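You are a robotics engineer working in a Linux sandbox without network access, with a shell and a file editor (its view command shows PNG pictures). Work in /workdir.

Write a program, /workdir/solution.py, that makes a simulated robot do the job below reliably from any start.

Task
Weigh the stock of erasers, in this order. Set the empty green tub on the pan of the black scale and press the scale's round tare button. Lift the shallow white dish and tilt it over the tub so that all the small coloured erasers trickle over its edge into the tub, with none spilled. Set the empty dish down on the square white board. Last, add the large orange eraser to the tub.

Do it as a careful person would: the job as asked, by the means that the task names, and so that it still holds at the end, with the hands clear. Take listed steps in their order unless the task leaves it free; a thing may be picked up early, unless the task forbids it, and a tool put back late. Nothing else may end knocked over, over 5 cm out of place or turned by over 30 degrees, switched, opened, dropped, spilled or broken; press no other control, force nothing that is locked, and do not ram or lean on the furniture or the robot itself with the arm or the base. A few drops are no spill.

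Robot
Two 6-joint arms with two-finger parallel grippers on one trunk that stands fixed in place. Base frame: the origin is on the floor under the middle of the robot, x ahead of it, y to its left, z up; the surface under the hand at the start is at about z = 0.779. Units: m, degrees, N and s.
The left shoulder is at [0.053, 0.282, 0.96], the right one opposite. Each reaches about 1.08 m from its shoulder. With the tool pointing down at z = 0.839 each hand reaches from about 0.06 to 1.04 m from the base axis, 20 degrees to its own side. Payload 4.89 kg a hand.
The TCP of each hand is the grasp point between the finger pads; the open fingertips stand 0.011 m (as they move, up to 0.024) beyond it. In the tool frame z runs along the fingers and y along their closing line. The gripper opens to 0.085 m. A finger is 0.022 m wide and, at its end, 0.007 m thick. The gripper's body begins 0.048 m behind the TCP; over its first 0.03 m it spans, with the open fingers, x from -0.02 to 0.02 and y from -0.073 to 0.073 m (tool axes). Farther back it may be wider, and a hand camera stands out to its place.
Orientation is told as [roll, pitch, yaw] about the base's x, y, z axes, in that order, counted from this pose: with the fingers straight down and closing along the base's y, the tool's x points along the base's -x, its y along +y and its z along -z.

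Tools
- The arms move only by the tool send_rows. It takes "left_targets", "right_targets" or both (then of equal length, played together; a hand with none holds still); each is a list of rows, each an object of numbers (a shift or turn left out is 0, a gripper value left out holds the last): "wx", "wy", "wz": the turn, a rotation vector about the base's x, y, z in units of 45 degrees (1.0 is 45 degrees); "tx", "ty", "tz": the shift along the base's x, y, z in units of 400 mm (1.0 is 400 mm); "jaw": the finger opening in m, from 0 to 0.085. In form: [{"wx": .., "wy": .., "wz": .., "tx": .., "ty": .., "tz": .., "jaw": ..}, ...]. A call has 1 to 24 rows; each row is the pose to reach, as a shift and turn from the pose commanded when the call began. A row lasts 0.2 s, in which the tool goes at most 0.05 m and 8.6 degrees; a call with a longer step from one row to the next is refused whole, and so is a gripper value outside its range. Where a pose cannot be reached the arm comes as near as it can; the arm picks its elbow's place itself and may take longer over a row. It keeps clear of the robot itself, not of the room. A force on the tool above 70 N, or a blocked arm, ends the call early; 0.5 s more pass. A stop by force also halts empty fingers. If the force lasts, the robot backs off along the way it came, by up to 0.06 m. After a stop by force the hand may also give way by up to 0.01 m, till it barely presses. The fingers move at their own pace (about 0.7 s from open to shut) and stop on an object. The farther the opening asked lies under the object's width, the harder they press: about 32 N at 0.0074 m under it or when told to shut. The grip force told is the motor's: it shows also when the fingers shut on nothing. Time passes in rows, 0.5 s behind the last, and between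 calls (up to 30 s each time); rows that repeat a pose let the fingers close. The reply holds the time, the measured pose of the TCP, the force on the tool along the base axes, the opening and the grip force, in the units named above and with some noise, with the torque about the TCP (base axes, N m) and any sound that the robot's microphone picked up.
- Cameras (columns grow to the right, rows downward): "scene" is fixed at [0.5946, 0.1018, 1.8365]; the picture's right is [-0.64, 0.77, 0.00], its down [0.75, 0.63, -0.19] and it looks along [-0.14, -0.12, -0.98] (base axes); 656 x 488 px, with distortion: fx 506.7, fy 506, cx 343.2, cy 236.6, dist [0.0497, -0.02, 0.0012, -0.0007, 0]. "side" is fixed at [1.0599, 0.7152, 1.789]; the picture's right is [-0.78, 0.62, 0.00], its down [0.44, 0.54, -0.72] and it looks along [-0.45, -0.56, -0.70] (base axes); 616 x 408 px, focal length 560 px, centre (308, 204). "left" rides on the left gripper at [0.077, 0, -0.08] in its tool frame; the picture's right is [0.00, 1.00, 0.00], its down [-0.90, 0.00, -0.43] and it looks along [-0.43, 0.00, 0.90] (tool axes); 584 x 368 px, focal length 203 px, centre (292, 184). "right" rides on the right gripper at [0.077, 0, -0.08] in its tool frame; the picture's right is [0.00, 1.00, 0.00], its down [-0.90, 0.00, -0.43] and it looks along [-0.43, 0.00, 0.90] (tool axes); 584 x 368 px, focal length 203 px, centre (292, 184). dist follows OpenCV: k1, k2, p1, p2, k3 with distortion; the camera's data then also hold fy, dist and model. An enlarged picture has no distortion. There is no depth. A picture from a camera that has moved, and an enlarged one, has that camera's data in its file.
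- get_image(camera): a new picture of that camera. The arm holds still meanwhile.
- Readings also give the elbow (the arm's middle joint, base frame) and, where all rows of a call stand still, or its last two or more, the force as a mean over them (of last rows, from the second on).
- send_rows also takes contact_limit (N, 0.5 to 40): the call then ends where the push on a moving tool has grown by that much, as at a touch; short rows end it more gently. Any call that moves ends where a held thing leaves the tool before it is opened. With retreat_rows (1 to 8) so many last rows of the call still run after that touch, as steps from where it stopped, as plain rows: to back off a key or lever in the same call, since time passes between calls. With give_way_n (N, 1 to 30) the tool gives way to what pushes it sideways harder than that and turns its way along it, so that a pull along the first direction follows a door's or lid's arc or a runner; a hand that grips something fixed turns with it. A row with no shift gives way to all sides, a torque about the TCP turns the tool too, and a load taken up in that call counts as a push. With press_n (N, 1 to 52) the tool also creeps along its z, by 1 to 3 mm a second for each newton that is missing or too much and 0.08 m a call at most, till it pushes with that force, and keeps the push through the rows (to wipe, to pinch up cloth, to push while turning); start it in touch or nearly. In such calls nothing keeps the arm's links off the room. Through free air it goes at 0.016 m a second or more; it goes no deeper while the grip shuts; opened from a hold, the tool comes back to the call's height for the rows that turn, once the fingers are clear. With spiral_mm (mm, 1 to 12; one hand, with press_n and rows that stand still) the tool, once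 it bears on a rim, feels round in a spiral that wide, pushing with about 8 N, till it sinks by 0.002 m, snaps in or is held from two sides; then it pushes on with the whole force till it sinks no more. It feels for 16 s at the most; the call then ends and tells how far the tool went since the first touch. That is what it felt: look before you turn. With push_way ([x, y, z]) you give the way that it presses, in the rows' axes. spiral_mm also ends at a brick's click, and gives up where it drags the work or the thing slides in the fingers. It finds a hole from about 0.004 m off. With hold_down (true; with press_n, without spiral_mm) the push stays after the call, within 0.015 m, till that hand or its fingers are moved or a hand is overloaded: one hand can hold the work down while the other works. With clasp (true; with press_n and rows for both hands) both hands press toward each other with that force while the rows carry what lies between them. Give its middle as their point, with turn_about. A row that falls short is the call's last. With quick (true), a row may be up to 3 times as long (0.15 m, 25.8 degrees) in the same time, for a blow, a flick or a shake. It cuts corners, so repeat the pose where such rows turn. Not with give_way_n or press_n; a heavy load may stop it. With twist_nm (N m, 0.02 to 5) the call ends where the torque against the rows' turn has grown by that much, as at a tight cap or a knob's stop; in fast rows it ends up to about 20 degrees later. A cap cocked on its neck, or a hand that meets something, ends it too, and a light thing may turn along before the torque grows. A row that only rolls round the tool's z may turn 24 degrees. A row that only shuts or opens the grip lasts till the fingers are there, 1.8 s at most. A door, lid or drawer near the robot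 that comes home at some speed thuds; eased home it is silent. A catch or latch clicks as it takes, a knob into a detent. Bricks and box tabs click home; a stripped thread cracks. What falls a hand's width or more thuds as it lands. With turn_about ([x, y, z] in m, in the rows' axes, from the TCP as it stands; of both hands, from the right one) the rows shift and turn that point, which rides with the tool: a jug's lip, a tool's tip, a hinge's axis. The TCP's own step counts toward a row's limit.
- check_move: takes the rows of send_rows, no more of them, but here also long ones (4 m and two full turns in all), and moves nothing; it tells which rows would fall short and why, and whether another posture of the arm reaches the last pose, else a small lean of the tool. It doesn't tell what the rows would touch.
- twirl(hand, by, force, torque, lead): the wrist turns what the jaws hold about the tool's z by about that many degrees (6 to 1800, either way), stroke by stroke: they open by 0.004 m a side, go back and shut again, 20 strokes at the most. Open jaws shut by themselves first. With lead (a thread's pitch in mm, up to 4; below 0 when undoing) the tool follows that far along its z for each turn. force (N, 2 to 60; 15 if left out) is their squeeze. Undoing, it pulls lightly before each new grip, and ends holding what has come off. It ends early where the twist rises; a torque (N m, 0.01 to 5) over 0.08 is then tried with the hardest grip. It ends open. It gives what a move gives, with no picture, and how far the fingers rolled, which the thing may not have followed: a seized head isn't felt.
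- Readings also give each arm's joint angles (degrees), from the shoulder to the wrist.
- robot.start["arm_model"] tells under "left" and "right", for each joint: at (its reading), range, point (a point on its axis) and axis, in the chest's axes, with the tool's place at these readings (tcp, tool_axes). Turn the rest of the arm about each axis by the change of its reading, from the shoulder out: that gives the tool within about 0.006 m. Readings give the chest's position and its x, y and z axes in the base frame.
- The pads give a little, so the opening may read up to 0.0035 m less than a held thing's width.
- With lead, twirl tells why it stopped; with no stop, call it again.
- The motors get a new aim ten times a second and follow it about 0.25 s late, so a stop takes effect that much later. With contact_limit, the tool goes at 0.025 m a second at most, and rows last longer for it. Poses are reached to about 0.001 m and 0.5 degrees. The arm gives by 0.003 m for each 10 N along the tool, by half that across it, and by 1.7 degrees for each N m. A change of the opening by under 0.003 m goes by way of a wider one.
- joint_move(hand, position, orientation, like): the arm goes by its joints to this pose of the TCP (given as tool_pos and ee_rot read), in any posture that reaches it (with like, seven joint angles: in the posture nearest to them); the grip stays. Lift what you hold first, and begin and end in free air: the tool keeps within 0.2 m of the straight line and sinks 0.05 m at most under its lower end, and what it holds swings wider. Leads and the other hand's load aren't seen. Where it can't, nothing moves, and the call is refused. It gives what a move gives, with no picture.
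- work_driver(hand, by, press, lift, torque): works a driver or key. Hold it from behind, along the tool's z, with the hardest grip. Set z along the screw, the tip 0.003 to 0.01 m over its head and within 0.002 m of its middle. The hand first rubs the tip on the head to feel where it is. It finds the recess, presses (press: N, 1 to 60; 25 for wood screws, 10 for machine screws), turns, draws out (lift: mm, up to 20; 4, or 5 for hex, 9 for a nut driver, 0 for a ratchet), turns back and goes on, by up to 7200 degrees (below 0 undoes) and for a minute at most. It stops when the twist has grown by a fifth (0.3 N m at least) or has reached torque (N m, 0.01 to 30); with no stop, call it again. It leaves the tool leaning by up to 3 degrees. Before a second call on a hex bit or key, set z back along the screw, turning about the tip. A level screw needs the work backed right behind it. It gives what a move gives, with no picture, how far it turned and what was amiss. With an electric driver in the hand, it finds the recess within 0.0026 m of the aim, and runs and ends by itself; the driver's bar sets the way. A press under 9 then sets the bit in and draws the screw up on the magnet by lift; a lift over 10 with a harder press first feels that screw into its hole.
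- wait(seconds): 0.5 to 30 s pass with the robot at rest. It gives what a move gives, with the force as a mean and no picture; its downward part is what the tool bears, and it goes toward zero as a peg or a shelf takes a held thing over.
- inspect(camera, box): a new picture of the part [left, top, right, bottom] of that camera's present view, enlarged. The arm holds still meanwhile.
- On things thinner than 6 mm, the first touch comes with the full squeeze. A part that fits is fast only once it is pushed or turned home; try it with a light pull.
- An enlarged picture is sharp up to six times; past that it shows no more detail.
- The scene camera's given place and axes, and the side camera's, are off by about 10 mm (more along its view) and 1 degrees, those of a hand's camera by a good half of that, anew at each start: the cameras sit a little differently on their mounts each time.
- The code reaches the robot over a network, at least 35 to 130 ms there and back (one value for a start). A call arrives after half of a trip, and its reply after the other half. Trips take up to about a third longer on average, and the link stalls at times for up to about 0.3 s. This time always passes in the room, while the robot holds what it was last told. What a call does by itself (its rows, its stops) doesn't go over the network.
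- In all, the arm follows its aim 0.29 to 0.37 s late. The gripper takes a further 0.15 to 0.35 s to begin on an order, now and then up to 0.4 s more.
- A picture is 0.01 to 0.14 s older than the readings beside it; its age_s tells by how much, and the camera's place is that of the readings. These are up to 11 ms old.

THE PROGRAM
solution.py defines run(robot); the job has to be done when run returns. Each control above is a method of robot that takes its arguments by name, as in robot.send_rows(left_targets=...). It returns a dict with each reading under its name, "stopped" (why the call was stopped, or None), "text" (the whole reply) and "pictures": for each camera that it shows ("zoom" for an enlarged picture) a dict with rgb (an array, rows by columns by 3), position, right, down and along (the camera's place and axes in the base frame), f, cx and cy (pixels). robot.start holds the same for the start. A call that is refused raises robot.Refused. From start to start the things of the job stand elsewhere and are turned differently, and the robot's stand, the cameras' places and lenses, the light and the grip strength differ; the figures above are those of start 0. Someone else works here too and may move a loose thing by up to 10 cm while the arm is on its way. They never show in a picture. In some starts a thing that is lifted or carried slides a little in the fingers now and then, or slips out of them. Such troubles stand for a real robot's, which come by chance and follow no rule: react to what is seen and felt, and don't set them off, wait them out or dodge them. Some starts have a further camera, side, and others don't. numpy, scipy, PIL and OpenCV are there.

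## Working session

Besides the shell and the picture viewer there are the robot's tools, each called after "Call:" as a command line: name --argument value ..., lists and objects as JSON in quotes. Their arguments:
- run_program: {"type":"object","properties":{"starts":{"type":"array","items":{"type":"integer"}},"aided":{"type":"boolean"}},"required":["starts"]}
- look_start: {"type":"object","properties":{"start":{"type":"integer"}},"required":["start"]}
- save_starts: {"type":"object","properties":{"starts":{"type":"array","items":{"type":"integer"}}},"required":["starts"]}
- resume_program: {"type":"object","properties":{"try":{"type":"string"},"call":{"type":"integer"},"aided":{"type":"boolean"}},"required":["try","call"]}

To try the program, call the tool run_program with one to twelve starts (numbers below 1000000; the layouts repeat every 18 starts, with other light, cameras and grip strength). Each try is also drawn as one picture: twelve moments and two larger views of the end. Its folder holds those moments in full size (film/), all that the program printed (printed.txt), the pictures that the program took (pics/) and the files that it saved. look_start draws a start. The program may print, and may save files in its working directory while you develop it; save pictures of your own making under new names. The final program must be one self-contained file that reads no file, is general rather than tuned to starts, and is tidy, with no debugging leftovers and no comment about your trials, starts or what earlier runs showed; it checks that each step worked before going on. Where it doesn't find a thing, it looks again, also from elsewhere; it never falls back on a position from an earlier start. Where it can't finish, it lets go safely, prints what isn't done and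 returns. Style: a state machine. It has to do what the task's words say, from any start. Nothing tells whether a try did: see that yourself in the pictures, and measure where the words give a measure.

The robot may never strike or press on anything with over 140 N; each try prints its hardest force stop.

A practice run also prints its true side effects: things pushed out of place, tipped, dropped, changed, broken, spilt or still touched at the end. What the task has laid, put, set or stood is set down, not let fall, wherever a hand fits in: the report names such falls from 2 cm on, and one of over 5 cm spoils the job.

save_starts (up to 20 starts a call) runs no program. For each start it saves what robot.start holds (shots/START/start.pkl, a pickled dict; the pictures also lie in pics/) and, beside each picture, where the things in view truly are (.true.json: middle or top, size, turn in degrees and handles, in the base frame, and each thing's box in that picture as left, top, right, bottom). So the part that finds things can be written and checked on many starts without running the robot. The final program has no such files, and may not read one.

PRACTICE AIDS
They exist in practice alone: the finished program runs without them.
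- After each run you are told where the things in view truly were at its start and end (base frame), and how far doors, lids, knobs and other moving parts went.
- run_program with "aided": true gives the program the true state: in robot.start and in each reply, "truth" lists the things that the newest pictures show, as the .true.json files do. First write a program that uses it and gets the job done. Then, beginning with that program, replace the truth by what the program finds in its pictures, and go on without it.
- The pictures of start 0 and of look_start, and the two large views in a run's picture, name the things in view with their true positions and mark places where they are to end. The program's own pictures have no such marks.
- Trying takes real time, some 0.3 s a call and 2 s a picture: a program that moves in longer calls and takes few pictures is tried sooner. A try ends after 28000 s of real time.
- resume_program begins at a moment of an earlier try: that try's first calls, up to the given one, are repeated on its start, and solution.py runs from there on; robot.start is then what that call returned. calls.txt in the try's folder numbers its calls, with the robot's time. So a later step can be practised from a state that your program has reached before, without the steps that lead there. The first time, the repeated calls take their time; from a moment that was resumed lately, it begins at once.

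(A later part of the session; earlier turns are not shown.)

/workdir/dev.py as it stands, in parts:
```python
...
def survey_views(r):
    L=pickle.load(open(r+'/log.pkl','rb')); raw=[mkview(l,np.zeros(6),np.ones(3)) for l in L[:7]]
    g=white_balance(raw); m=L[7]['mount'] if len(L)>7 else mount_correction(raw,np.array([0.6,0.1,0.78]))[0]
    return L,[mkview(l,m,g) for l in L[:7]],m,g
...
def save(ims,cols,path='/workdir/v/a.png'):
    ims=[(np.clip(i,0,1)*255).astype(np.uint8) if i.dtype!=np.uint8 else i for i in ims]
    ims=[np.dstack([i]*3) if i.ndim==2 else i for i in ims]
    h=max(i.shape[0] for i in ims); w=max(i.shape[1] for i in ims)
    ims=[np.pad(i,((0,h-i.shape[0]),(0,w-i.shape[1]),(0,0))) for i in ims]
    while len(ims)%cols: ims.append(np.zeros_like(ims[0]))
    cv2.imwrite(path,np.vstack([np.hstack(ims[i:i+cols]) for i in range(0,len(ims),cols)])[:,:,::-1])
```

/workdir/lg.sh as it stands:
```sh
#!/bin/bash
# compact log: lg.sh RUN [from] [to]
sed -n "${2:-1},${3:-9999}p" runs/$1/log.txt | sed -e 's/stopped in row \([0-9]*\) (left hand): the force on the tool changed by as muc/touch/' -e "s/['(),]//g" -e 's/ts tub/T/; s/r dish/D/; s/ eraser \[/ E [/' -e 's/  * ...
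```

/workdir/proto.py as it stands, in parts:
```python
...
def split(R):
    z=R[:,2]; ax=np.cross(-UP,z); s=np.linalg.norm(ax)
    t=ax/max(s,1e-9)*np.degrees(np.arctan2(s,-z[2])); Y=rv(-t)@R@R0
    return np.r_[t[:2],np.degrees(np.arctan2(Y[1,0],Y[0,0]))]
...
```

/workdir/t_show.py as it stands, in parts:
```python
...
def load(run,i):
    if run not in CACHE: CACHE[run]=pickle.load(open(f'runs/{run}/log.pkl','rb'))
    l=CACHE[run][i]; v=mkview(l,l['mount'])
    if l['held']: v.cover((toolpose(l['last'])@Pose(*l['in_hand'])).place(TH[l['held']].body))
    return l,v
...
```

Call:
run_program --starts '[306,307,315,316,317,318,319,323,204,245,234,202]' --aided true

```text
start 306: the program ran to its end; ended at 229 s after 140 calls; force stops 0; side effects: none; picture: runs/014_start306/film.png
truly, at the start (base frame, m): small parts tub middle [0.512, -0.168, 0.812], turned 53.0 degrees; kitchen scale pan top [0.658, 0.18, 0.778], turned -90.0 degrees; kitchen scale tare button middle [0.554, 0.125, 0.779], slid to -0.0 (shut 0.0, open 0.002); eraser dish middle [0.42, 0.18, 0.77], turned -90.0 degrees; small block eraser middle [0.408, 0.2, 0.768], turned -90.0 degrees; small block eraser middle [0.408, 0.16, 0.768], turned -90.0 degrees; small block eraser middle [0.434, 0.2, 0.768], turned -90.0 degrees; small block eraser middle [0.434, 0.16, 0.768], turned -90.0 degrees; square work board middle [0.611, -0.101, 0.782], turned -89.0 degrees; eraser middle [0.797, 0.152, 0.766], turned -51.0 degrees; sticky note middle [0.6, -0.102, 0.785], turned -84.0 degrees; unsharpened pencil middle [0.569, 0.032, 0.789], turned -176.0 degrees; sharpened pencil middle [0.559, -0.055, 0.789], turned -174.0 degrees; electric pencil sharpener middle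 [0.423, 0.391, 0.84], turned -96.0 degrees; kitchen scale middle [0.64, 0.18, 0.769], turned -90.0 degrees; shavings bin middle [0.41, 0.403, 0.859], turned -96.0 degrees
truly, at the end (base frame, m): small parts tub middle [0.659, 0.18, 0.805], turned 77.0 degrees; kitchen scale pan top [0.658, 0.18, 0.778], turned -90.0 degrees; kitchen scale tare button middle [0.554, 0.125, 0.779], slid to -0.0 (shut 0.0, open 0.002); eraser dish middle [0.639, -0.173, 0.795], turned -160.0 degrees; small block eraser middle [0.645, 0.179, 0.786], turned -99.0 degrees; small block eraser middle [0.652, 0.209, 0.786], turned 77.0 degrees; small block eraser middle [0.671, 0.17, 0.791], turned -101.0 degrees; small block eraser middle [0.675, 0.197, 0.786], turned 80.0 degrees; square work board middle [0.611, -0.101, 0.782], turned -89.0 degrees; eraser middle [0.656, 0.178, 0.803], turned -17.0 degrees; sticky note middle [0.6, -0.102, 0.785], turned -84.0 degrees; sharpened pencil middle [0.559, -0.055, 0.789], turned -174.0 degrees; sharpened pencil middle [0.556, -0.034, 0.789], turned -176.0 degrees; unsharpened pencil middle [0.574, -0.014, 0.789], turned -177.0 degrees; unsharpened pencil middle [0.574, -0.005, 0.789], turned -177.0 degrees; unsharpened pencil middle [0.575, 0.003, 0.789], turned -177.0 degrees
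truly, parts that move: kitchen scale tare button slides from 0 (shut) to 2 (open) mm: -0 at the start, -0 to 1.6 on the way, -0 at the end; clamp lever turns from -3 (shut) to 75 (open) degrees: -0.5 at the start, -0.5 to -0.5 on the way, -0.5 at the end
ADD_ERASER: the fingers are 0.0000 apart, so the large eraser is not held right
Done.

start 307: the program ran to its end; ended at 198 s after 116 calls; force stops 0; side effects: none; picture: runs/014_start307/film.png
truly, at the start (base frame, m): small parts tub middle [0.603, -0.198, 0.813], turned -2.0 degrees; kitchen scale pan top [0.658, 0.13, 0.778], turned -90.0 degrees; kitchen scale tare button middle [0.554, 0.075, 0.779], slid to -0.0 (shut 0.0, open 0.002); eraser dish middle [0.42, 0.13, 0.77], turned -90.0 degrees; small block eraser middle [0.408, 0.15, 0.768], turned -90.0 degrees; small block eraser middle [0.408, 0.11, 0.768], turned -90.0 degrees; small block eraser middle [0.434, 0.15, 0.768], turned -90.0 degrees; small block eraser middle [0.434, 0.11, 0.768], turned -90.0 degrees; square work board middle [0.611, -0.151, 0.782], turned -89.0 degrees; eraser middle [0.846, 0.124, 0.766], turned 30.0 degrees; sticky note middle [0.6, -0.152, 0.785], turned -84.0 degrees; sharpened pencil middle [0.559, -0.105, 0.789], turned -174.0 degrees; steel ruler middle [0.403, -0.121, 0.78], turned -90.0 degrees; sharpened pencil middle [0.556, -0.084, 0.789], turned -176.0 degrees; electric pencil sharpener middle [0.423, 0.341, 0.84], turned -96.0 degrees
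truly, at the end (base frame, m): small parts tub middle [0.655, 0.131, 0.805], turned 72.0 degrees; kitchen scale pan top [0.658, 0.13, 0.778], turned -90.0 degrees; kitchen scale tare button middle [0.554, 0.075, 0.779], slid to -0.0 (shut 0.0, open 0.002); eraser dish middle [0.64, -0.223, 0.795], turned -163.0 degrees; small block eraser middle [0.64, 0.125, 0.786], turned -108.0 degrees; small block eraser middle [0.651, 0.157, 0.786], turned 72.0 degrees; small block eraser middle [0.665, 0.118, 0.786], turned -108.0 degrees; small block eraser middle [0.67, 0.153, 0.786], turned 75.0 degrees; square work board middle [0.611, -0.151, 0.782], turned -89.0 degrees; eraser middle [0.654, 0.13, 0.797], turned -18.0 degrees; sticky note middle [0.6, -0.152, 0.785], turned -84.0 degrees; sharpened pencil middle [0.559, -0.105, 0.789], turned -174.0 degrees; sharpened pencil middle [0.556, -0.084, 0.789], turned -176.0 degrees; unsharpened pencil middle [0.574, -0.064, 0.789], turned -177.0 degrees; unsharpened pencil middle [0.574, -0.056, 0.789], turned -177.0 degrees; unsharpened pencil middle [0.575, -0.047, 0.789], turned -177.0 degrees
truly, parts that move: kitchen scale tare button slides from 0 (shut) to 2 (open) mm: -0 at the start, -0 to 1.5 on the way, -0 at the end; clamp lever turns from -3 (shut) to 75 (open) degrees: -0.5 at the start, -0.5 to -0.5 on the way, -0.5 at the end
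Done.

start 315: the program ran to its end; ended at 206 s after 119 calls; force stops 0; side effects: none; picture: runs/014_start315/film.png
truly, at the start (base frame, m): small parts tub middle [0.648, -0.2, 0.812], turned -152.0 degrees; kitchen scale pan top [0.658, 0.18, 0.778], turned -90.0 degrees; kitchen scale tare button middle [0.554, 0.125, 0.779], slid to -0.0 (shut 0.0, open 0.002); eraser dish middle [0.42, 0.18, 0.77], turned -90.0 degrees; small block eraser middle [0.408, 0.2, 0.768], turned -90.0 degrees; small block eraser middle [0.408, 0.16, 0.768], turned -90.0 degrees; small block eraser middle [0.434, 0.2, 0.768], turned -90.0 degrees; small block eraser middle [0.434, 0.16, 0.768], turned -90.0 degrees; square work board middle [0.611, -0.101, 0.782], turned -89.0 degrees; eraser middle [0.852, 0.221, 0.766], turned -77.0 degrees
truly, at the end (base frame, m): small parts tub middle [0.656, 0.18, 0.805], turned -105.0 degrees; kitchen scale pan top [0.658, 0.18, 0.778], turned -90.0 degrees; kitchen scale tare button middle [0.554, 0.125, 0.779], slid to -0.0 (shut 0.0, open 0.002); eraser dish middle [0.641, -0.174, 0.795], turned -160.0 degrees; small block eraser middle [0.641, 0.173, 0.786], turned -105.0 degrees; small block eraser middle [0.65, 0.207, 0.786], turned 75.0 degrees; small block eraser middle [0.666, 0.167, 0.786], turned -105.0 degrees; small block eraser middle [0.675, 0.199, 0.786], turned 75.0 degrees; square work board middle [0.611, -0.101, 0.782], turned -89.0 degrees; eraser middle [0.657, 0.18, 0.797], turned -15.0 degrees; sticky note middle [0.6, -0.102, 0.785], turned -84.0 degrees; sharpened pencil middle [0.559, -0.055, 0.789], turned -174.0 degrees; sharpened pencil middle [0.556, -0.034, 0.789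], turned -176.0 degrees; unsharpened pencil middle [0.574, -0.014, 0.789], turned -177.0 degrees; unsharpened pencil middle [0.574, -0.006, 0.789], turned -177.0 degrees; unsharpened pencil middle [0.575, 0.003, 0.789], turned -177.0 degrees
truly, parts that move: kitchen scale tare button slides from 0 (shut) to 2 (open) mm: -0 at the start, -0 to 1.6 on the way, -0 at the end; clamp lever turns from -3 (shut) to 75 (open) degrees: -0.5 at the start, -0.5 to -0.5 on the way, -0.5 at the end
Done.

start 316: the program ran to its end; ended at 199 s after 123 calls; force stops 0; side effects: none; picture: runs/014_start316/film.png
truly, at the start (base frame, m): small parts tub middle [0.765, -0.185, 0.812], turned -95.0 degrees; kitchen scale pan top [0.758, 0.18, 0.778], turned -90.0 degrees; kitchen scale tare button middle [0.654, 0.125, 0.779], slid to -0.0 (shut 0.0, open 0.002); eraser dish middle [0.52, 0.18, 0.77], turned -90.0 degrees; small block eraser middle [0.508, 0.2, 0.768], turned -90.0 degrees; small block eraser middle [0.508, 0.16, 0.768], turned -90.0 degrees; small block eraser middle [0.534, 0.2, 0.768], turned -90.0 degrees; small block eraser middle [0.534, 0.16, 0.768], turned -90.0 degrees; square work board middle [0.711, -0.101, 0.782], turned -89.0 degrees; eraser middle [0.895, 0.23, 0.766], turned 88.0 degrees; shavings bin middle [0.51, 0.403, 0.859], turned -96.0 degrees; electric pencil sharpener middle [0.523, 0.391, 0.84], turned -96.0 degrees; small barrel plug middle [0.514, 0.337, 0.781], turned -6.0 degrees
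truly, at the end (base frame, m): small parts tub middle [0.756, 0.18, 0.805], turned -101.0 degrees; kitchen scale pan top [0.758, 0.18, 0.778], turned -90.0 degrees; kitchen scale tare button middle [0.654, 0.125, 0.779], slid to -0.0 (shut 0.0, open 0.002); eraser dish middle [0.719, -0.183, 0.795], turned -157.0 degrees; small block eraser middle [0.74, 0.174, 0.786], turned -100.0 degrees; small block eraser middle [0.747, 0.208, 0.786], turned 78.0 degrees; small block eraser middle [0.766, 0.169, 0.791], turned -99.0 degrees; small block eraser middle [0.771, 0.198, 0.786], turned 80.0 degrees; square work board middle [0.711, -0.101, 0.782], turned -89.0 degrees; eraser middle [0.754, 0.178, 0.803], turned 167.0 degrees; sticky note middle [0.7, -0.102, 0.785], turned -84.0 degrees; sharpened pencil middle [0.659, -0.055, 0.789], turned -174.0 degrees; sharpened pencil middle [0.656, -0.034, 0.789], turned -176.0 degrees; unsharpened pencil middle [0.674, -0.014, 0.789], turned -177.0 degrees; unsharpened pencil middle [0.674, -0.006, 0.789], turned -177.0 degrees; unsharpened pencil middle [0.675, 0.003, 0.789], turned -177.0 degrees
truly, parts that move: kitchen scale tare button slides from 0 (shut) to 2 (open) mm: -0 at the start, -0 to 1.4 on the way, -0 at the end; clamp lever turns from -3 (shut) to 75 (open) degrees: -0.5 at the start, -0.5 to -0.5 on the way, -0.5 at the end
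Done.

start 317: the program ran to its end; ended at 260 s after 151 calls; force stops 0; side effects: none; picture: runs/014_start317/film.png
truly, at the start (base frame, m): small parts tub middle [0.74, -0.181, 0.812], turned -67.0 degrees; kitchen scale pan top [0.758, 0.18, 0.778], turned -90.0 degrees; kitchen scale tare button middle [0.654, 0.125, 0.779], slid to -0.0 (shut 0.0, open 0.002); eraser dish middle [0.52, 0.18, 0.77], turned -90.0 degrees; small block eraser middle [0.508, 0.2, 0.768], turned -90.0 degrees; small block eraser middle [0.508, 0.16, 0.768], turned -90.0 degrees; small block eraser middle [0.534, 0.2, 0.768], turned -90.0 degrees; small block eraser middle [0.534, 0.16, 0.768], turned -90.0 degrees; square work board middle [0.711, -0.101, 0.782], turned -89.0 degrees; eraser middle [0.94, 0.272, 0.766], turned -43.0 degrees; shavings bin middle [0.51, 0.403, 0.859], turned -96.0 degrees; electric pencil sharpener middle [0.523, 0.391, 0.84], turned -96.0 degrees; steel ruler middle [0.503, -0.071, 0.78], turned -90.0 degrees; small barrel plug middle [0.514, 0.337, 0.781], turned -6.0 degrees; sharpened pencil middle [0.659, -0.055, 0.789], turned -174.0 degrees; sticky note middle [0.7, -0.102, 0.785], turned -84.0 degrees
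truly, at the end (base frame, m): small parts tub middle [0.757, 0.179, 0.805], turned -104.0 degrees; kitchen scale pan top [0.758, 0.18, 0.778], turned -90.0 degrees; kitchen scale tare button middle [0.654, 0.125, 0.779], slid to -0.0 (shut 0.0, open 0.002); eraser dish middle [0.588, 0.112, 0.77], turned -87.0 degrees; small block eraser middle [0.57, 0.14, 0.768], turned -93.0 degrees; small block eraser middle [0.576, 0.104, 0.768], turned -94.0 degrees; small block eraser middle [0.599, 0.141, 0.768], turned -90.0 degrees; small block eraser middle [0.598, 0.108, 0.768], turned -85.0 degrees; square work board middle [0.711, -0.101, 0.782], turned -89.0 degrees; eraser middle [0.94, 0.272, 0.766], turned -43.0 degrees; unsharpened pencil middle [0.669, 0.032, 0.789], turned -176.0 degrees; unsharpened pencil middle [0.671, 0.012, 0.789], turned -178.0 degrees; unsharpened pencil middle [0.675, 0.004, 0.789], turned -178.0 degrees; unsharpened pencil middle [0.674, -0.005, 0.789], turned -178.0 degrees; unsharpened pencil middle [0.674, -0.015, 0.789], turned -177.0 degrees; sharpened pencil middle [0.656, -0.034, 0.789], turned -176.0 degrees
truly, parts that move: kitchen scale tare button slides from 0 (shut) to 2 (open) mm: -0 at the start, -0 to 1.5 on the way, -0 at the end
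POUR: it slipped out of the fingers
TAKE_DISH: the fingers are 0.0606 apart, so the dish is not held right
TAKE_DISH: the fingers met something on the way down to the dish
TAKE_DISH: the fingers met something on the way down to the dish
TAKE_DISH: the fingers met something on the way down to the dish
TAKE_DISH: the fingers met something on the way down to the dish
TAKE_DISH: the fingers met something on the way down to the dish
TAKE_DISH: the fingers met something on the way down to the dish
Not done: pour the small erasers into the tub; set the dish on the board; add the large eraser

start 318: the program ran to its end; ended at 232 s after 143 calls; force stops 0; side effects: none; picture: runs/014_start318/film.png
truly, at the start (base frame, m): small parts tub middle [0.654, -0.146, 0.812], turned -67.0 degrees; kitchen scale pan top [0.758, 0.23, 0.778], turned -90.0 degrees; kitchen scale tare button middle [0.654, 0.175, 0.779], slid to -0.0 (shut 0.0, open 0.002); eraser dish middle [0.52, 0.23, 0.77], turned -90.0 degrees; small block eraser middle [0.508, 0.25, 0.768], turned -90.0 degrees; small block eraser middle [0.508, 0.21, 0.768], turned -90.0 degrees; small block eraser middle [0.534, 0.25, 0.768], turned -90.0 degrees; small block eraser middle [0.534, 0.21, 0.768], turned -90.0 degrees; square work board middle [0.711, -0.051, 0.782], turned -89.0 degrees; eraser middle [0.905, 0.223, 0.766], turned -102.0 degrees; shavings bin middle [0.51, 0.453, 0.859], turned -96.0 degrees; electric pencil sharpener middle [0.523, 0.441, 0.84], turned -96.0 degrees; small barrel plug middle [0.514, 0.387, 0.781], turned -6.0 degrees
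truly, at the end (base frame, m): small parts tub middle [0.759, 0.231, 0.805], turned -97.0 degrees; kitchen scale pan top [0.758, 0.23, 0.778], turned -90.0 degrees; kitchen scale tare button middle [0.654, 0.175, 0.779], slid to -0.0 (shut 0.0, open 0.002); eraser dish middle [0.738, -0.125, 0.795], turned -154.0 degrees; small block eraser middle [0.744, 0.227, 0.786], turned -97.0 degrees; small block eraser middle [0.749, 0.261, 0.786], turned 83.0 degrees; small block eraser middle [0.77, 0.22, 0.786], turned -95.0 degrees; small block eraser middle [0.773, 0.25, 0.786], turned 86.0 degrees; square work board middle [0.711, -0.051, 0.782], turned -89.0 degrees; eraser middle [0.755, 0.231, 0.797], turned -97.0 degrees; sticky note middle [0.7, -0.052, 0.785], turned -84.0 degrees; sharpened pencil middle [0.659, -0.005, 0.789], turned -174.0 degrees; sharpened pencil middle [0.656, 0.016, 0.789], turned -176.0 degrees; unsharpened pencil middle [0.674, 0.036, 0.789], turned -177.0 degrees; unsharpened pencil middle [0.674, 0.044, 0.789], turned -177.0 degrees; unsharpened pencil middle [0.926, -0.118, 0.82], turned -177.0 degrees
truly, parts that move: kitchen scale tare button slides from 0 (shut) to 2 (open) mm: -0 at the start, -0 to 1.5 on the way, -0 at the end; clamp lever turns from -3 (shut) to 75 (open) degrees: -0.5 at the start, -0.5 to -0.5 on the way, -0.5 at the end
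ADD_ERASER: the fingers are 0.0000 apart, so the large eraser is not held right
Done.

start 319: the program ran to its end; ended at 218 s after 129 calls; force stops 0; side effects: none; picture: runs/014_start319/film.png
truly, at the start (base frame, m): small parts tub middle [0.523, -0.199, 0.812], turned -101.0 degrees; kitchen scale pan top [0.658, 0.13, 0.778], turned -90.0 degrees; kitchen scale tare button middle [0.554, 0.075, 0.779], slid to -0.0 (shut 0.0, open 0.002); eraser dish middle [0.42, 0.13, 0.77], turned -90.0 degrees; small block eraser middle [0.408, 0.15, 0.768], turned -90.0 degrees; small block eraser middle [0.408, 0.11, 0.768], turned -90.0 degrees; small block eraser middle [0.434, 0.15, 0.768], turned -90.0 degrees; small block eraser middle [0.434, 0.11, 0.768], turned -90.0 degrees; square work board middle [0.611, -0.151, 0.782], turned -89.0 degrees; eraser middle [0.862, 0.153, 0.766], turned 24.0 degrees; sticky note middle [0.6, -0.152, 0.785], turned -84.0 degrees; sharpened pencil middle [0.559, -0.105, 0.789], turned -174.0 degrees; shavings bin middle [0.41, 0.353, 0.859], turned -96.0 degrees; steel ruler middle [0.403, -0.121, 0.78], turned -90.0 degrees; electric pencil sharpener middle [0.423, 0.341, 0.84], turned -96.0 degrees; sharpened pencil middle [0.556, -0.084, 0.789], turned -176.0 degrees
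truly, at the end (base frame, m): small parts tub middle [0.661, 0.131, 0.805], turned -107.0 degrees; kitchen scale pan top [0.658, 0.13, 0.778], turned -90.0 degrees; kitchen scale tare button middle [0.554, 0.075, 0.779], slid to -0.0 (shut 0.0, open 0.002); eraser dish middle [0.64, -0.223, 0.795], turned -163.0 degrees; small block eraser middle [0.646, 0.126, 0.786], turned -107.0 degrees; small block eraser middle [0.656, 0.154, 0.786], turned 73.0 degrees; small block eraser middle [0.67, 0.118, 0.786], turned -107.0 degrees; small block eraser middle [0.678, 0.148, 0.786], turned 74.0 degrees; square work board middle [0.611, -0.151, 0.782], turned -89.0 degrees; eraser middle [0.661, 0.13, 0.797], turned -17.0 degrees; sticky note middle [0.6, -0.152, 0.785], turned -84.0 degrees; sharpened pencil middle [0.559, -0.105, 0.789], turned -174.0 degrees; sharpened pencil middle [0.556, -0.084, 0.789], turned -176.0 degrees; unsharpened pencil middle [0.574, -0.064, 0.789], turned -177.0 degrees; unsharpened pencil middle [0.574, -0.056, 0.789], turned -177.0 degrees; unsharpened pencil middle [0.575, -0.047, 0.789], turned -177.0 degrees
truly, parts that move: kitchen scale tare button slides from 0 (shut) to 2 (open) mm: -0 at the start, -0 to 1.5 on the way, -0 at the end; clamp lever turns from -3 (shut) to 75 (open) degrees: -0.5 at the start, -0.5 to -0.5 on the way, -0.5 at the end
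POUR: it slipped out of the fingers
Done.

start 323: the program ran to its end; ended at 566 s after 337 calls; force stops 0; side effects: none; picture: runs/014_start323/film.png
truly, at the start (base frame, m): small parts tub middle [0.549, -0.213, 0.812], turned -11.0 degrees; kitchen scale pan top [0.658, 0.18, 0.778], turned -90.0 degrees; kitchen scale tare button middle [0.554, 0.125, 0.779], slid to -0.0 (shut 0.0, open 0.002); eraser dish middle [0.42, 0.18, 0.77], turned -90.0 degrees; small block eraser middle [0.408, 0.2, 0.768], turned -90.0 degrees; small block eraser middle [0.408, 0.16, 0.768], turned -90.0 degrees; small block eraser middle [0.434, 0.2, 0.768], turned -90.0 degrees; small block eraser middle [0.434, 0.16, 0.768], turned -90.0 degrees; square work board middle [0.611, -0.101, 0.782], turned -89.0 degrees; eraser middle [0.859, 0.15, 0.766], turned 33.0 degrees; electric pencil sharpener middle [0.423, 0.391, 0.84], turned -96.0 degrees; unsharpened pencil middle [0.569, 0.032, 0.789], turned -176.0 degrees; kitchen scale middle [0.64, 0.18, 0.769], turned -90.0 degrees; unsharpened pencil middle [0.571, 0.012, 0.789], turned -177.0 degrees; unsharpened pencil middle [0.575, 0.003, 0.789], turned -177.0 degrees; unsharpened pencil middle [0.574, -0.006, 0.789], turned -177.0 degrees
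truly, at the end (base frame, m): small parts tub middle [0.662, 0.183, 0.805], turned -104.0 degrees; kitchen scale pan top [0.658, 0.18, 0.778], turned -90.0 degrees; kitchen scale tare button middle [0.554, 0.125, 0.779], slid to -0.0 (shut 0.0, open 0.002); eraser dish middle [0.639, -0.173, 0.795], turned -161.0 degrees; small block eraser middle [0.647, 0.177, 0.786], turned -104.0 degrees; small block eraser middle [0.652, 0.197, 0.797], turned 71.0 degrees; small block eraser middle [0.672, 0.17, 0.786], turned -104.0 degrees; small block eraser middle [0.68, 0.203, 0.786], turned 76.0 degrees; square work board middle [0.611, -0.101, 0.782], turned -89.0 degrees; eraser middle [0.834, 0.204, 0.766], turned 25.0 degrees; sharpened pencil middle [0.836, 0.056, 0.82], turned -171.0 degrees; clamp lever middle [0.952, 0.338, 0.817], turned to -0.5 degrees (shut -3.0, open 75.0); wooden stop block middle [0.914, 0.329, 0.768], turned -97.0 degrees; sharpened pencil middle [0.837, -0.011, 0.82], turned -171.0 degrees; kitchen scale middle [0.64, 0.18, 0.769], turned -90.0 degrees; unsharpened pencil middle [0.842, -0.043, 0.82], turned -171.0 degrees
truly, parts that move: kitchen scale tare button slides from 0 (shut) to 2 (open) mm: -0 at the start, -0 to 1.4 on the way, -0 at the end; clamp lever turns from -3 (shut) to 75 (open) degrees: -0.5 at the start, -0.5 to -0.5 on the way, -0.5 at the end
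ADD_ERASER: the fingers are 0.0000 apart, so the large eraser is not held right
ADD_ERASER: the hand does not fit into the tub
ADD_ERASER: the hand does not fit into the tub
ADD_ERASER: the hand does not fit into the tub
ADD_ERASER: the hand does not fit into the tub
ADD_ERASER: the hand does not fit into the tub
ADD_ERASER: the hand does not fit into the tub
ADD_ERASER: the hand does not fit into the tub
Not done: add the large eraser

start 204: the program ran to its end; ended at 198 s after 121 calls; force stops 0; side effects: none; picture: runs/014_start204/film.png
truly, at the start (base frame, m): small parts tub middle [0.722, -0.171, 0.812], turned -10.0 degrees; kitchen scale pan top [0.708, 0.18, 0.778], turned -90.0 degrees; kitchen scale tare button middle [0.604, 0.125, 0.779], slid to -0.0 (shut 0.0, open 0.002); eraser dish middle [0.47, 0.18, 0.77], turned -90.0 degrees; small block eraser middle [0.458, 0.2, 0.768], turned -90.0 degrees; small block eraser middle [0.458, 0.16, 0.768], turned -90.0 degrees; small block eraser middle [0.484, 0.2, 0.768], turned -90.0 degrees; small block eraser middle [0.484, 0.16, 0.768], turned -90.0 degrees; square work board middle [0.661, -0.101, 0.782], turned -89.0 degrees; eraser middle [0.898, 0.275, 0.766], turned -97.0 degrees; electric pencil sharpener middle [0.473, 0.391, 0.84], turned -96.0 degrees; small barrel plug middle [0.464, 0.337, 0.781], turned -6.0 degrees; unsharpened pencil middle [0.619, 0.032, 0.789], turned -176.0 degrees; kitchen scale middle [0.69, 0.18, 0.769], turned -90.0 degrees; unsharpened pencil middle [0.621, 0.012, 0.789], turned -177.0 degrees; unsharpened pencil middle [0.625, 0.003, 0.789], turned -177.0 degrees
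truly, at the end (base frame, m): small parts tub middle [0.71, 0.181, 0.805], turned -102.0 degrees; kitchen scale pan top [0.708, 0.18, 0.778], turned -90.0 degrees; kitchen scale tare button middle [0.604, 0.125, 0.779], slid to -0.0 (shut 0.0, open 0.002); eraser dish middle [0.7, -0.174, 0.795], turned -138.0 degrees; small block eraser middle [0.695, 0.175, 0.791], turned -102.0 degrees; small block eraser middle [0.703, 0.204, 0.786], turned 76.0 degrees; small block eraser middle [0.722, 0.175, 0.786], turned -102.0 degrees; small block eraser middle [0.728, 0.205, 0.786], turned 78.0 degrees; square work board middle [0.661, -0.101, 0.782], turned -89.0 degrees; eraser middle [0.702, 0.178, 0.803], turned -101.0 degrees; sticky note middle [0.65, -0.102, 0.785], turned -84.0 degrees; sharpened pencil middle [0.609, -0.055, 0.789], turned -174.0 degrees; sharpened pencil middle [0.606, -0.034, 0.789], turned -176.0 degrees; unsharpened pencil middle [0.624, -0.014, 0.789], turned -177.0 degrees; unsharpened pencil middle [0.624, -0.006, 0.789], turned -177.0 degrees; unsharpened pencil middle [0.625, 0.003, 0.789], turned -177.0 degrees
truly, parts that move: kitchen scale tare button slides from 0 (shut) to 2 (open) mm: -0 at the start, -0 to 1.5 on the way, -0 at the end; clamp lever turns from -3 (shut) to 75 (open) degrees: -0.5 at the start, -0.5 to -0.5 on the way, -0.5 at the end
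Done.

start 245: the program ran to its end; ended at 234 s after 141 calls; force stops 0; side effects: none; picture: runs/014_start245/film.png
truly, at the start (base frame, m): small parts tub middle [0.74, -0.181, 0.812], turned -67.0 degrees; kitchen scale pan top [0.758, 0.18, 0.778], turned -90.0 degrees; kitchen scale tare button middle [0.654, 0.125, 0.779], slid to -0.0 (shut 0.0, open 0.002); eraser dish middle [0.52, 0.18, 0.77], turned -90.0 degrees; small block eraser middle [0.508, 0.2, 0.768], turned -90.0 degrees; small block eraser middle [0.508, 0.16, 0.768], turned -90.0 degrees; small block eraser middle [0.534, 0.2, 0.768], turned -90.0 degrees; small block eraser middle [0.534, 0.16, 0.768], turned -90.0 degrees; square work board middle [0.712, -0.101, 0.782], turned -89.0 degrees; eraser middle [0.94, 0.272, 0.766], turned -43.0 degrees; shavings bin middle [0.51, 0.403, 0.859], turned -96.0 degrees; electric pencil sharpener middle [0.523, 0.391, 0.84], turned -96.0 degrees; small barrel plug middle [0.514, 0.337, 0.781], turned -6.0 degrees; steel ruler middle [0.503, -0.071, 0.78], turned -90.0 degrees; kitchen scale middle [0.74, 0.18, 0.769], turned -90.0 degrees; sharpened pencil middle [0.659, -0.055, 0.789], turned -174.0 degrees
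truly, at the end (base frame, m): small parts tub middle [0.757, 0.181, 0.805], turned -101.0 degrees; kitchen scale pan top [0.758, 0.18, 0.778], turned -90.0 degrees; kitchen scale tare button middle [0.654, 0.125, 0.779], slid to -0.0 (shut 0.0, open 0.002); eraser dish middle [0.7, -0.184, 0.795], turned -178.0 degrees; small block eraser middle [0.743, 0.176, 0.786], turned -101.0 degrees; small block eraser middle [0.75, 0.206, 0.786], turned 78.0 degrees; small block eraser middle [0.769, 0.171, 0.786], turned -101.0 degrees; small block eraser middle [0.774, 0.202, 0.786], turned 81.0 degrees; square work board middle [0.712, -0.101, 0.782], turned -89.0 degrees; eraser middle [0.754, 0.181, 0.797], turned -100.0 degrees; sticky note middle [0.7, -0.102, 0.785], turned -84.0 degrees; sharpened pencil middle [0.659, -0.055, 0.789], turned -174.0 degrees; sharpened pencil middle [0.656, -0.034, 0.789], turned -176.0 degrees; unsharpened pencil middle [0.674, -0.014, 0.789], turned -177.0 degrees; unsharpened pencil middle [0.674, -0.005, 0.789], turned -177.0 degrees; unsharpened pencil middle [0.675, 0.003, 0.789], turned -177.0 degrees
truly, parts that move: kitchen scale tare button slides from 0 (shut) to 2 (open) mm: -0 at the start, -0 to 1.5 on the way, -0 at the end; clamp lever turns from -3 (shut) to 75 (open) degrees: -0.5 at the start, -0.5 to -0.5 on the way, -0.5 at the end
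Done.

start 234: the program ran to its end; ended at 304 s after 195 calls; force stops 0; side effects: eraser dish was dropped, not set down; picture: runs/014_start234/film.png
truly, at the start (base frame, m): small parts tub middle [0.512, -0.168, 0.812], turned 53.0 degrees; kitchen scale pan top [0.658, 0.18, 0.778], turned -90.0 degrees; kitchen scale tare button middle [0.554, 0.125, 0.779], slid to -0.0 (shut 0.0, open 0.002); eraser dish middle [0.42, 0.18, 0.77], turned -90.0 degrees; small block eraser middle [0.408, 0.2, 0.768], turned -90.0 degrees; small block eraser middle [0.408, 0.16, 0.768], turned -90.0 degrees; small block eraser middle [0.434, 0.2, 0.768], turned -90.0 degrees; small block eraser middle [0.434, 0.16, 0.768], turned -90.0 degrees; square work board middle [0.611, -0.101, 0.782], turned -89.0 degrees; eraser middle [0.797, 0.152, 0.766], turned -51.0 degrees; sticky note middle [0.6, -0.102, 0.785], turned -84.0 degrees; sharpened pencil middle [0.559, -0.055, 0.789], turned -174.0 degrees; shavings bin middle [0.41, 0.403, 0.859], turned -96.0 degrees; electric pencil sharpener middle [0.423, 0.391, 0.84], turned -96.0 degrees; steel ruler middle [0.403, -0.071, 0.78], turned -90.0 degrees; sharpened pencil middle [0.556, -0.034, 0.789], turned -176.0 degrees
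truly, at the end (base frame, m): small parts tub middle [0.656, 0.18, 0.805], turned 77.0 degrees; kitchen scale pan top [0.658, 0.18, 0.778], turned -90.0 degrees; kitchen scale tare button middle [0.554, 0.125, 0.779], slid to -0.0 (shut 0.0, open 0.002); eraser dish middle [0.489, 0.134, 0.77], turned -88.0 degrees; small block eraser middle [0.474, 0.163, 0.768], turned -88.0 degrees; small block eraser middle [0.477, 0.123, 0.768], turned -89.0 degrees; small block eraser middle [0.499, 0.162, 0.768], turned -89.0 degrees; small block eraser middle [0.498, 0.124, 0.768], turned -82.0 degrees; square work board middle [0.611, -0.101, 0.782], turned -89.0 degrees; eraser middle [0.797, 0.152, 0.766], turned -51.0 degrees; unsharpened pencil middle [0.569, 0.032, 0.789], turned -176.0 degrees; unsharpened pencil middle [0.571, 0.012, 0.789], turned -177.0 degrees; unsharpened pencil middle [0.575, 0.003, 0.789], turned -177.0 degrees; unsharpened pencil middle [0.574, -0.006, 0.789], turned -177.0 degrees; unsharpened pencil middle [0.574, -0.014, 0.789], turned -177.0 degrees; sharpened pencil middle [0.556, -0.034, 0.789], turned -176.0 degrees
truly, parts that move: kitchen scale tare button slides from 0 (shut) to 2 (open) mm: -0 at the start, -0 to 1.4 on the way, -0 at the end; clamp lever turns from -3 (shut) to 75 (open) degrees: -0.5 at the start, -0.5 to -0.5 on the way, -0.5 at the end
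POUR: it slipped out of the fingers
TAKE_DISH: the dish is nowhere to be seen
TAKE_DISH: the dish is nowhere to be seen
TAKE_DISH: the dish is nowhere to be seen
TAKE_DISH: the dish is nowhere to be seen
TAKE_DISH: the fingers met something on the way down to the dish
TAKE_DISH: the fingers met something on the way down to the dish
TAKE_DISH: the fingers met something on the way down to the dish
Not done: pour the small erasers into the tub; set the dish on the board; add the large eraser

start 202: the program ran to its end; ended at 459 s after 307 calls; force stops 0; side effects: none; picture: runs/014_start202/film.png
truly, at the start (base frame, m): small parts tub middle [0.71, -0.183, 0.812], turned 6.0 degrees; kitchen scale pan top [0.708, 0.18, 0.778], turned -90.0 degrees; kitchen scale tare button middle [0.604, 0.125, 0.779], slid to -0.0 (shut 0.0, open 0.002); eraser dish middle [0.47, 0.18, 0.77], turned -90.0 degrees; small block eraser middle [0.458, 0.2, 0.768], turned -90.0 degrees; small block eraser middle [0.458, 0.16, 0.768], turned -90.0 degrees; small block eraser middle [0.484, 0.2, 0.768], turned -90.0 degrees; small block eraser middle [0.484, 0.16, 0.768], turned -90.0 degrees; square work board middle [0.662, -0.101, 0.782], turned -89.0 degrees; eraser middle [0.86, 0.128, 0.766], turned 6.0 degrees; electric pencil sharpener middle [0.473, 0.391, 0.84], turned -96.0 degrees; shavings bin middle [0.46, 0.403, 0.859], turned -96.0 degrees; unsharpened pencil middle [0.619, 0.032, 0.789], turned -176.0 degrees; small barrel plug middle [0.464, 0.337, 0.781], turned -6.0 degrees; unsharpened pencil middle [0.621, 0.012, 0.789], turned -177.0 degrees; kitchen scale middle [0.69, 0.18, 0.769], turned -90.0 degrees
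truly, at the end (base frame, m): small parts tub middle [0.706, 0.18, 0.805], turned 75.0 degrees; kitchen scale pan top [0.708, 0.18, 0.778], turned -90.0 degrees; kitchen scale tare button middle [0.604, 0.125, 0.779], slid to -0.0 (shut 0.0, open 0.002); eraser dish middle [0.689, -0.174, 0.795], turned -158.0 degrees; small block eraser middle [0.69, 0.176, 0.786], turned -105.0 degrees; small block eraser middle [0.698, 0.207, 0.786], turned 73.0 degrees; small block eraser middle [0.714, 0.168, 0.791], turned -104.0 degrees; small block eraser middle [0.721, 0.194, 0.786], turned 76.0 degrees; square work board middle [0.661, -0.101, 0.782], turned -89.0 degrees; eraser middle [0.885, 0.076, 0.766], turned 9.0 degrees; sharpened pencil middle [0.609, -0.055, 0.789], turned -174.0 degrees; sharpened pencil middle [0.606, -0.034, 0.789], turned -176.0 degrees; unsharpened pencil middle [0.624, -0.014, 0.789], turned -177.0 degrees; sticky note middle [0.65, -0.102, 0.785], turned -84.0 degrees; unsharpened pencil middle [0.624, -0.005, 0.789], turned -177.0 degrees; unsharpened pencil middle [0.625, 0.003, 0.789], turned -177.0 degrees
truly, parts that move: kitchen scale tare button slides from 0 (shut) to 2 (open) mm: -0 at the start, -0 to 1.4 on the way, -0 at the end; clamp lever turns from -3 (shut) to 75 (open) degrees: -0.5 at the start, -0.5 to -0.5 on the way, -0.5 at the end
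ADD_ERASER: the fingers are 0.0001 apart, so the large eraser is not held right
ADD_ERASER: the large eraser is nowhere to be seen
ADD_ERASER: the large eraser is nowhere to be seen
ADD_ERASER: the large eraser is nowhere to be seen
ADD_ERASER: the large eraser is nowhere to be seen
ADD_ERASER: the large eraser is nowhere to be seen
ADD_ERASER: the large eraser is nowhere to be seen
ADD_ERASER: the large eraser is nowhere to be seen
Not done: add the large eraser
```

```bash
cd /workdir; for r in 317 234 319; do echo "#### $r"; n=$(grep -n "== pour" runs/014_start$r/log.txt | head -1 | cut -d: -f1); ./lg.sh 014_start$r $((n-3)) $((n+26)) | grep -v " area " | sed 's/T \[[^;]*;//; s/E \[[^;]*;//' | cut -c1-140; done
```

```text
#### 317
 97.8 spot dish [0.5203 0.1795 0.7803] y90 t0
 107.1 pic 17  D [0.519 0.181 0.791] y-90.0 t0; 
 107.1 gauge [0.5197 0.1809 0.8003] y90 t1 slide [-0.0 0.0 0.0] [0.0 1.0 -0.0] 0.0748
 107.1 == pour
 107.1 pic 18  D [0.519 0.181 0.791] y-90.0 t0; 
 107.1 gauge [0.5197 0.1809 0.8004] y90 t1 slide [-0.0 0.0 0.0] [0.0 1.0 -0.0] 0.0748
 107.1 erasers_in_dish [blue green orange pink]
 109.7 stop stopped in row 11 left hand: the held thing left the tool; the comma [] [0.6696 0.0978 0.8622] [0.5 0.1 -0.1]
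 116.4 free_hand "Droppedit slipped out of the fingers"
 116.4 == take_dish
 116.4 choose_grip dish 0 [54.0 -10.0 -100.0]
 122.2 pic 19  D [0.6 0.109 0.78] y-87.0 t16; 
 122.2 spot dish None
 129.5 pic 20  D [0.6 0.109 0.78] y-87.0 t16; 
 129.5 spot dish None
 133.5 pic 21  D [0.6 0.109 0.78] y-87.0 t16; 
 133.5 spot dish None
 138.8 pic 22  D [0.6 0.109 0.78] y-87.0 t16; 
 138.8 spot dish None
 142.2 pic 23  D [0.6 0.109 0.78] y-87.0 t16; 
 142.2 spot dish None
 146.1 pic 24  D [0.6 0.109 0.78] y-87.0 t16; 
 146.1 spot dish [0.5951 0.1129 0.8007] y93 t0
 146.1 choose_grip dish 0 [55.0 3.0 -87.0]
 151.2 pic 25  D [0.6 0.109 0.78] y-87.0 t16; 
 151.2 spot dish None
 158.1 pic 26  D [0.6 0.109 0.78] y-87.0 t16; 
 158.1 spot dish None
 162.0 pic 27  D [0.6 0.109 0.78] y-87.0 t16; 
 162.0 spot dish None
#### 234
 95.8 spot dish [0.42 0.1802 0.7806] y90 t0
 104.9 pic 17  D [0.42 0.181 0.79] y-90.0 t0; 
 104.9 gauge [0.4202 0.1813 0.7986] y90 t1 slide [-2.0 -0.0 1.0] [0.0 2.0 -0.0] 0.075
 104.9 == pour
 104.9 pic 18  D [0.42 0.181 0.79] y-90.0 t0; 
 104.9 gauge [0.4202 0.1814 0.7987] y90 t1 slide [-1.0 -0.0 1.0] [0.0 1.0 -0.0] 0.075
 104.9 erasers_in_dish [blue green orange pink]
 107.4 stop stopped in row 10 left hand: the held thing left the tool; the comma [] [0.5505 0.1076 0.8635] [0.0 -0.6 0.3]
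 113.6 free_hand "Droppedit slipped out of the fingers"
 113.6 == take_dish
 113.6 choose_grip dish 0 [54.0 -7.0 -98.0]
 119.4 pic 19  D [0.489 0.134 0.77] y-88.0 t0; 
 119.4 spot dish None
 126.4 pic 20  D [0.489 0.134 0.77] y-88.0 t0; 
 126.4 spot dish None
 130.3 pic 21  D [0.489 0.134 0.77] y-88.0 t0; 
 130.3 spot dish None
 135.6 pic 22  D [0.489 0.134 0.77] y-88.0 t0; 
 135.6 spot dish None
 139.5 pic 23  D [0.489 0.134 0.77] y-88.0 t0; 
 139.5 spot dish None
 143.4 pic 24  D [0.489 0.134 0.77] y-88.0 t0; 
 143.4 spot dish None
 147.6 pic 25  D [0.489 0.134 0.77] y-88.0 t0; 
 147.6 spot dish None
 147.6 check left hand would fall short: row 2 3 row 2: joint 3 at its end 1 is at the shoulder; short by 0.021 m and 4.0 degrees; no clear 
 149.9 free_hand "Setbackthe dish is nowhere to be seen"
 149.9 == take_dish
 149.9 choose_grip dish 0 [54.0 -7.0 -98.0]
 154.4 pic 26  D [0.489 0.134 0.77] y-88.0 t0; 
#### 319
 95.0 spot dish [0.4196 0.131 0.7801] y90 t0
 104.1 pic 16  D [0.42 0.131 0.791] y-90.0 t0; 
 104.1 gauge [0.4201 0.1317 0.7999] y90 t1 slide [-2.0 -0.0 1.0] [-0.0 1.0 0.0] 0.0749
 104.1 == pour
 104.1 pic 17  D [0.42 0.131 0.791] y-90.0 t0; 
 104.1 gauge [0.42 0.1316 0.7997] y90 t1 slide [-2.0 -0.0 1.0] [-0.0 1.0 0.0] 0.0749
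 104.1 erasers_in_dish [blue green orange pink]
 104.1 stop stopped in row 7 left hand: the held thing left the tool; the comman [] [0.4209 0.1067 0.8549] [0.2 0.4 -0.7]
 110.1 free_hand "Droppedit slipped out of the fingers"
 110.1 == take_dish
 110.1 choose_grip dish 0 [55.0 -0.0 -90.0]
 115.9 pic 18  D [0.42 0.126 0.77] y-91.0 t0; 
 115.9 spot dish [0.4196 0.1271 0.7801] y89 t0
 125.3 pic 19  D [0.42 0.126 0.791] y-91.0 t0; 
 125.3 gauge [0.4199 0.1266 0.8] y89 t1 slide [-2.0 -0.0 0.0] [-0.0 1.0 0.0] 0.0746
 125.3 == pour
 125.3 pic 20  D [0.42 0.126 0.791] y-91.0 t0; 
 125.3 gauge [0.4199 0.1265 0.8] y89 t1 slide [-2.0 -0.0 0.0] [-0.0 1.0 -0.0] 0.0746
 125.3 erasers_in_dish [blue green orange pink]
 132.6 pic 21  D [0.636 0.052 0.852] y-107.0 t1; 
 132.6 gauge [0.6355 0.0532 0.8627] y73 t3 slide [0.0 -1.0 -1.0] [-0.0 -2.0 0.0] 0.0746
 132.6 follow_tub True [0.6589 0.1296 0.8331] y73 t0
 135.6 pic 22  D [0.637 0.056 0.878] y-107.0 t34; 
 135.6 gauge [0.6383 0.062 0.8873] y73 t35 slide [-0.0 -1.0 -1.0] [-0.0 -1.0 0.0] 0.0746
 135.6 follow_tub True [0.6589 0.1296 0.8331] y73 t0
 138.6 pic 23  D [0.643 0.075 0.892] y-108.0 t71; 
 138.6 gauge [0.6448 0.0837 0.8951] y73 t69 slide [-2.0 -1.0 -1.0] [-0.0 1.0 -0.0] 0.0746
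 138.6 follow_tub True [0.6589 0.1296 0.8331] y73 t0
 141.6 pic 24  D [0.648 0.091 0.891] y-125.0 t90; 
 141.6 gauge [0.6521 0.1033 0.8911] y-105 t93 slide [1.0 0.0 -3.0] [-0.0 -4.0 0.0] 0.0746
```

```bash
cd /workdir && cat t_show.py; cat > t_p.py <<'EOF'
from dev import *
ims=[]; C={}
for a in sys.argv[1:]:
    r,i=a.split(':'); L=C.setdefault(r,pickle.load(open('runs/'+r+'/log.pkl','rb'))) if r not in C else C[r]
    im=L[int(i)]['pic']['rgb'].copy(); cv2.putText(im,a,(5,15),0,0.5,(255,0,0),1); ims.append(im)
save(ims,2 if len(ims)<=4 else 3)
EOF
python t_p.py 014_start317:19 014_start317:20 014_start234:19 014_start234:20
```

```text
from dev import *
TH={'dish':THE_DISH,'large eraser':THE_ERASER,'tub':THE_TUB}
TN={'tub':('small parts tub',0.0275),'dish':('eraser dish',0.01),'large eraser':('eraser',0.006)}
CACHE={}
def load(run,i):
    if run not in CACHE: CACHE[run]=pickle.load(open(f'runs/{run}/log.pkl','rb'))
    l=CACHE[run][i]; v=mkview(l,l['mount'])
    if l['held']: v.cover((toolpose(l['last'])@Pose(*l['in_hand'])).place(TH[l['held']].body))
    return l,v
def truth(l,name):
    t=tr(l,TN[name][0]); return t and Pose.level(np.array(t['centre'])+UP*TN[name][1],t['yaw'])
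def show(run,i,name='tub'):
    l,v=load(run,i); p=truth(l,name); sh=TH[name].shape
    im=(v.rgb*255).astype(np.uint8).copy(); im[v.open==0]//=2
    m=fit([v],sh,p,LEVEL,10); print(run,i,m.seen,m.agree,m.pose.at-p.at,m.pose.yaw-p.yaw)
    rows=trace(v,sh,p,3)
    for r,q in zip(rows,v.project(p.place(rows[:,:3]))): cv2.circle(im,tuple(int(x) for x in q),1,(255,0,0) if r[8] and r[9] else (0,0,255),-1)
    return im
if __name__=='__main__':
    a=sys.argv[1:]; name=a[0]
    save([show(x.split(':')[0],int(x.split(':')[1]),name) for x in a[1:]],2)
```

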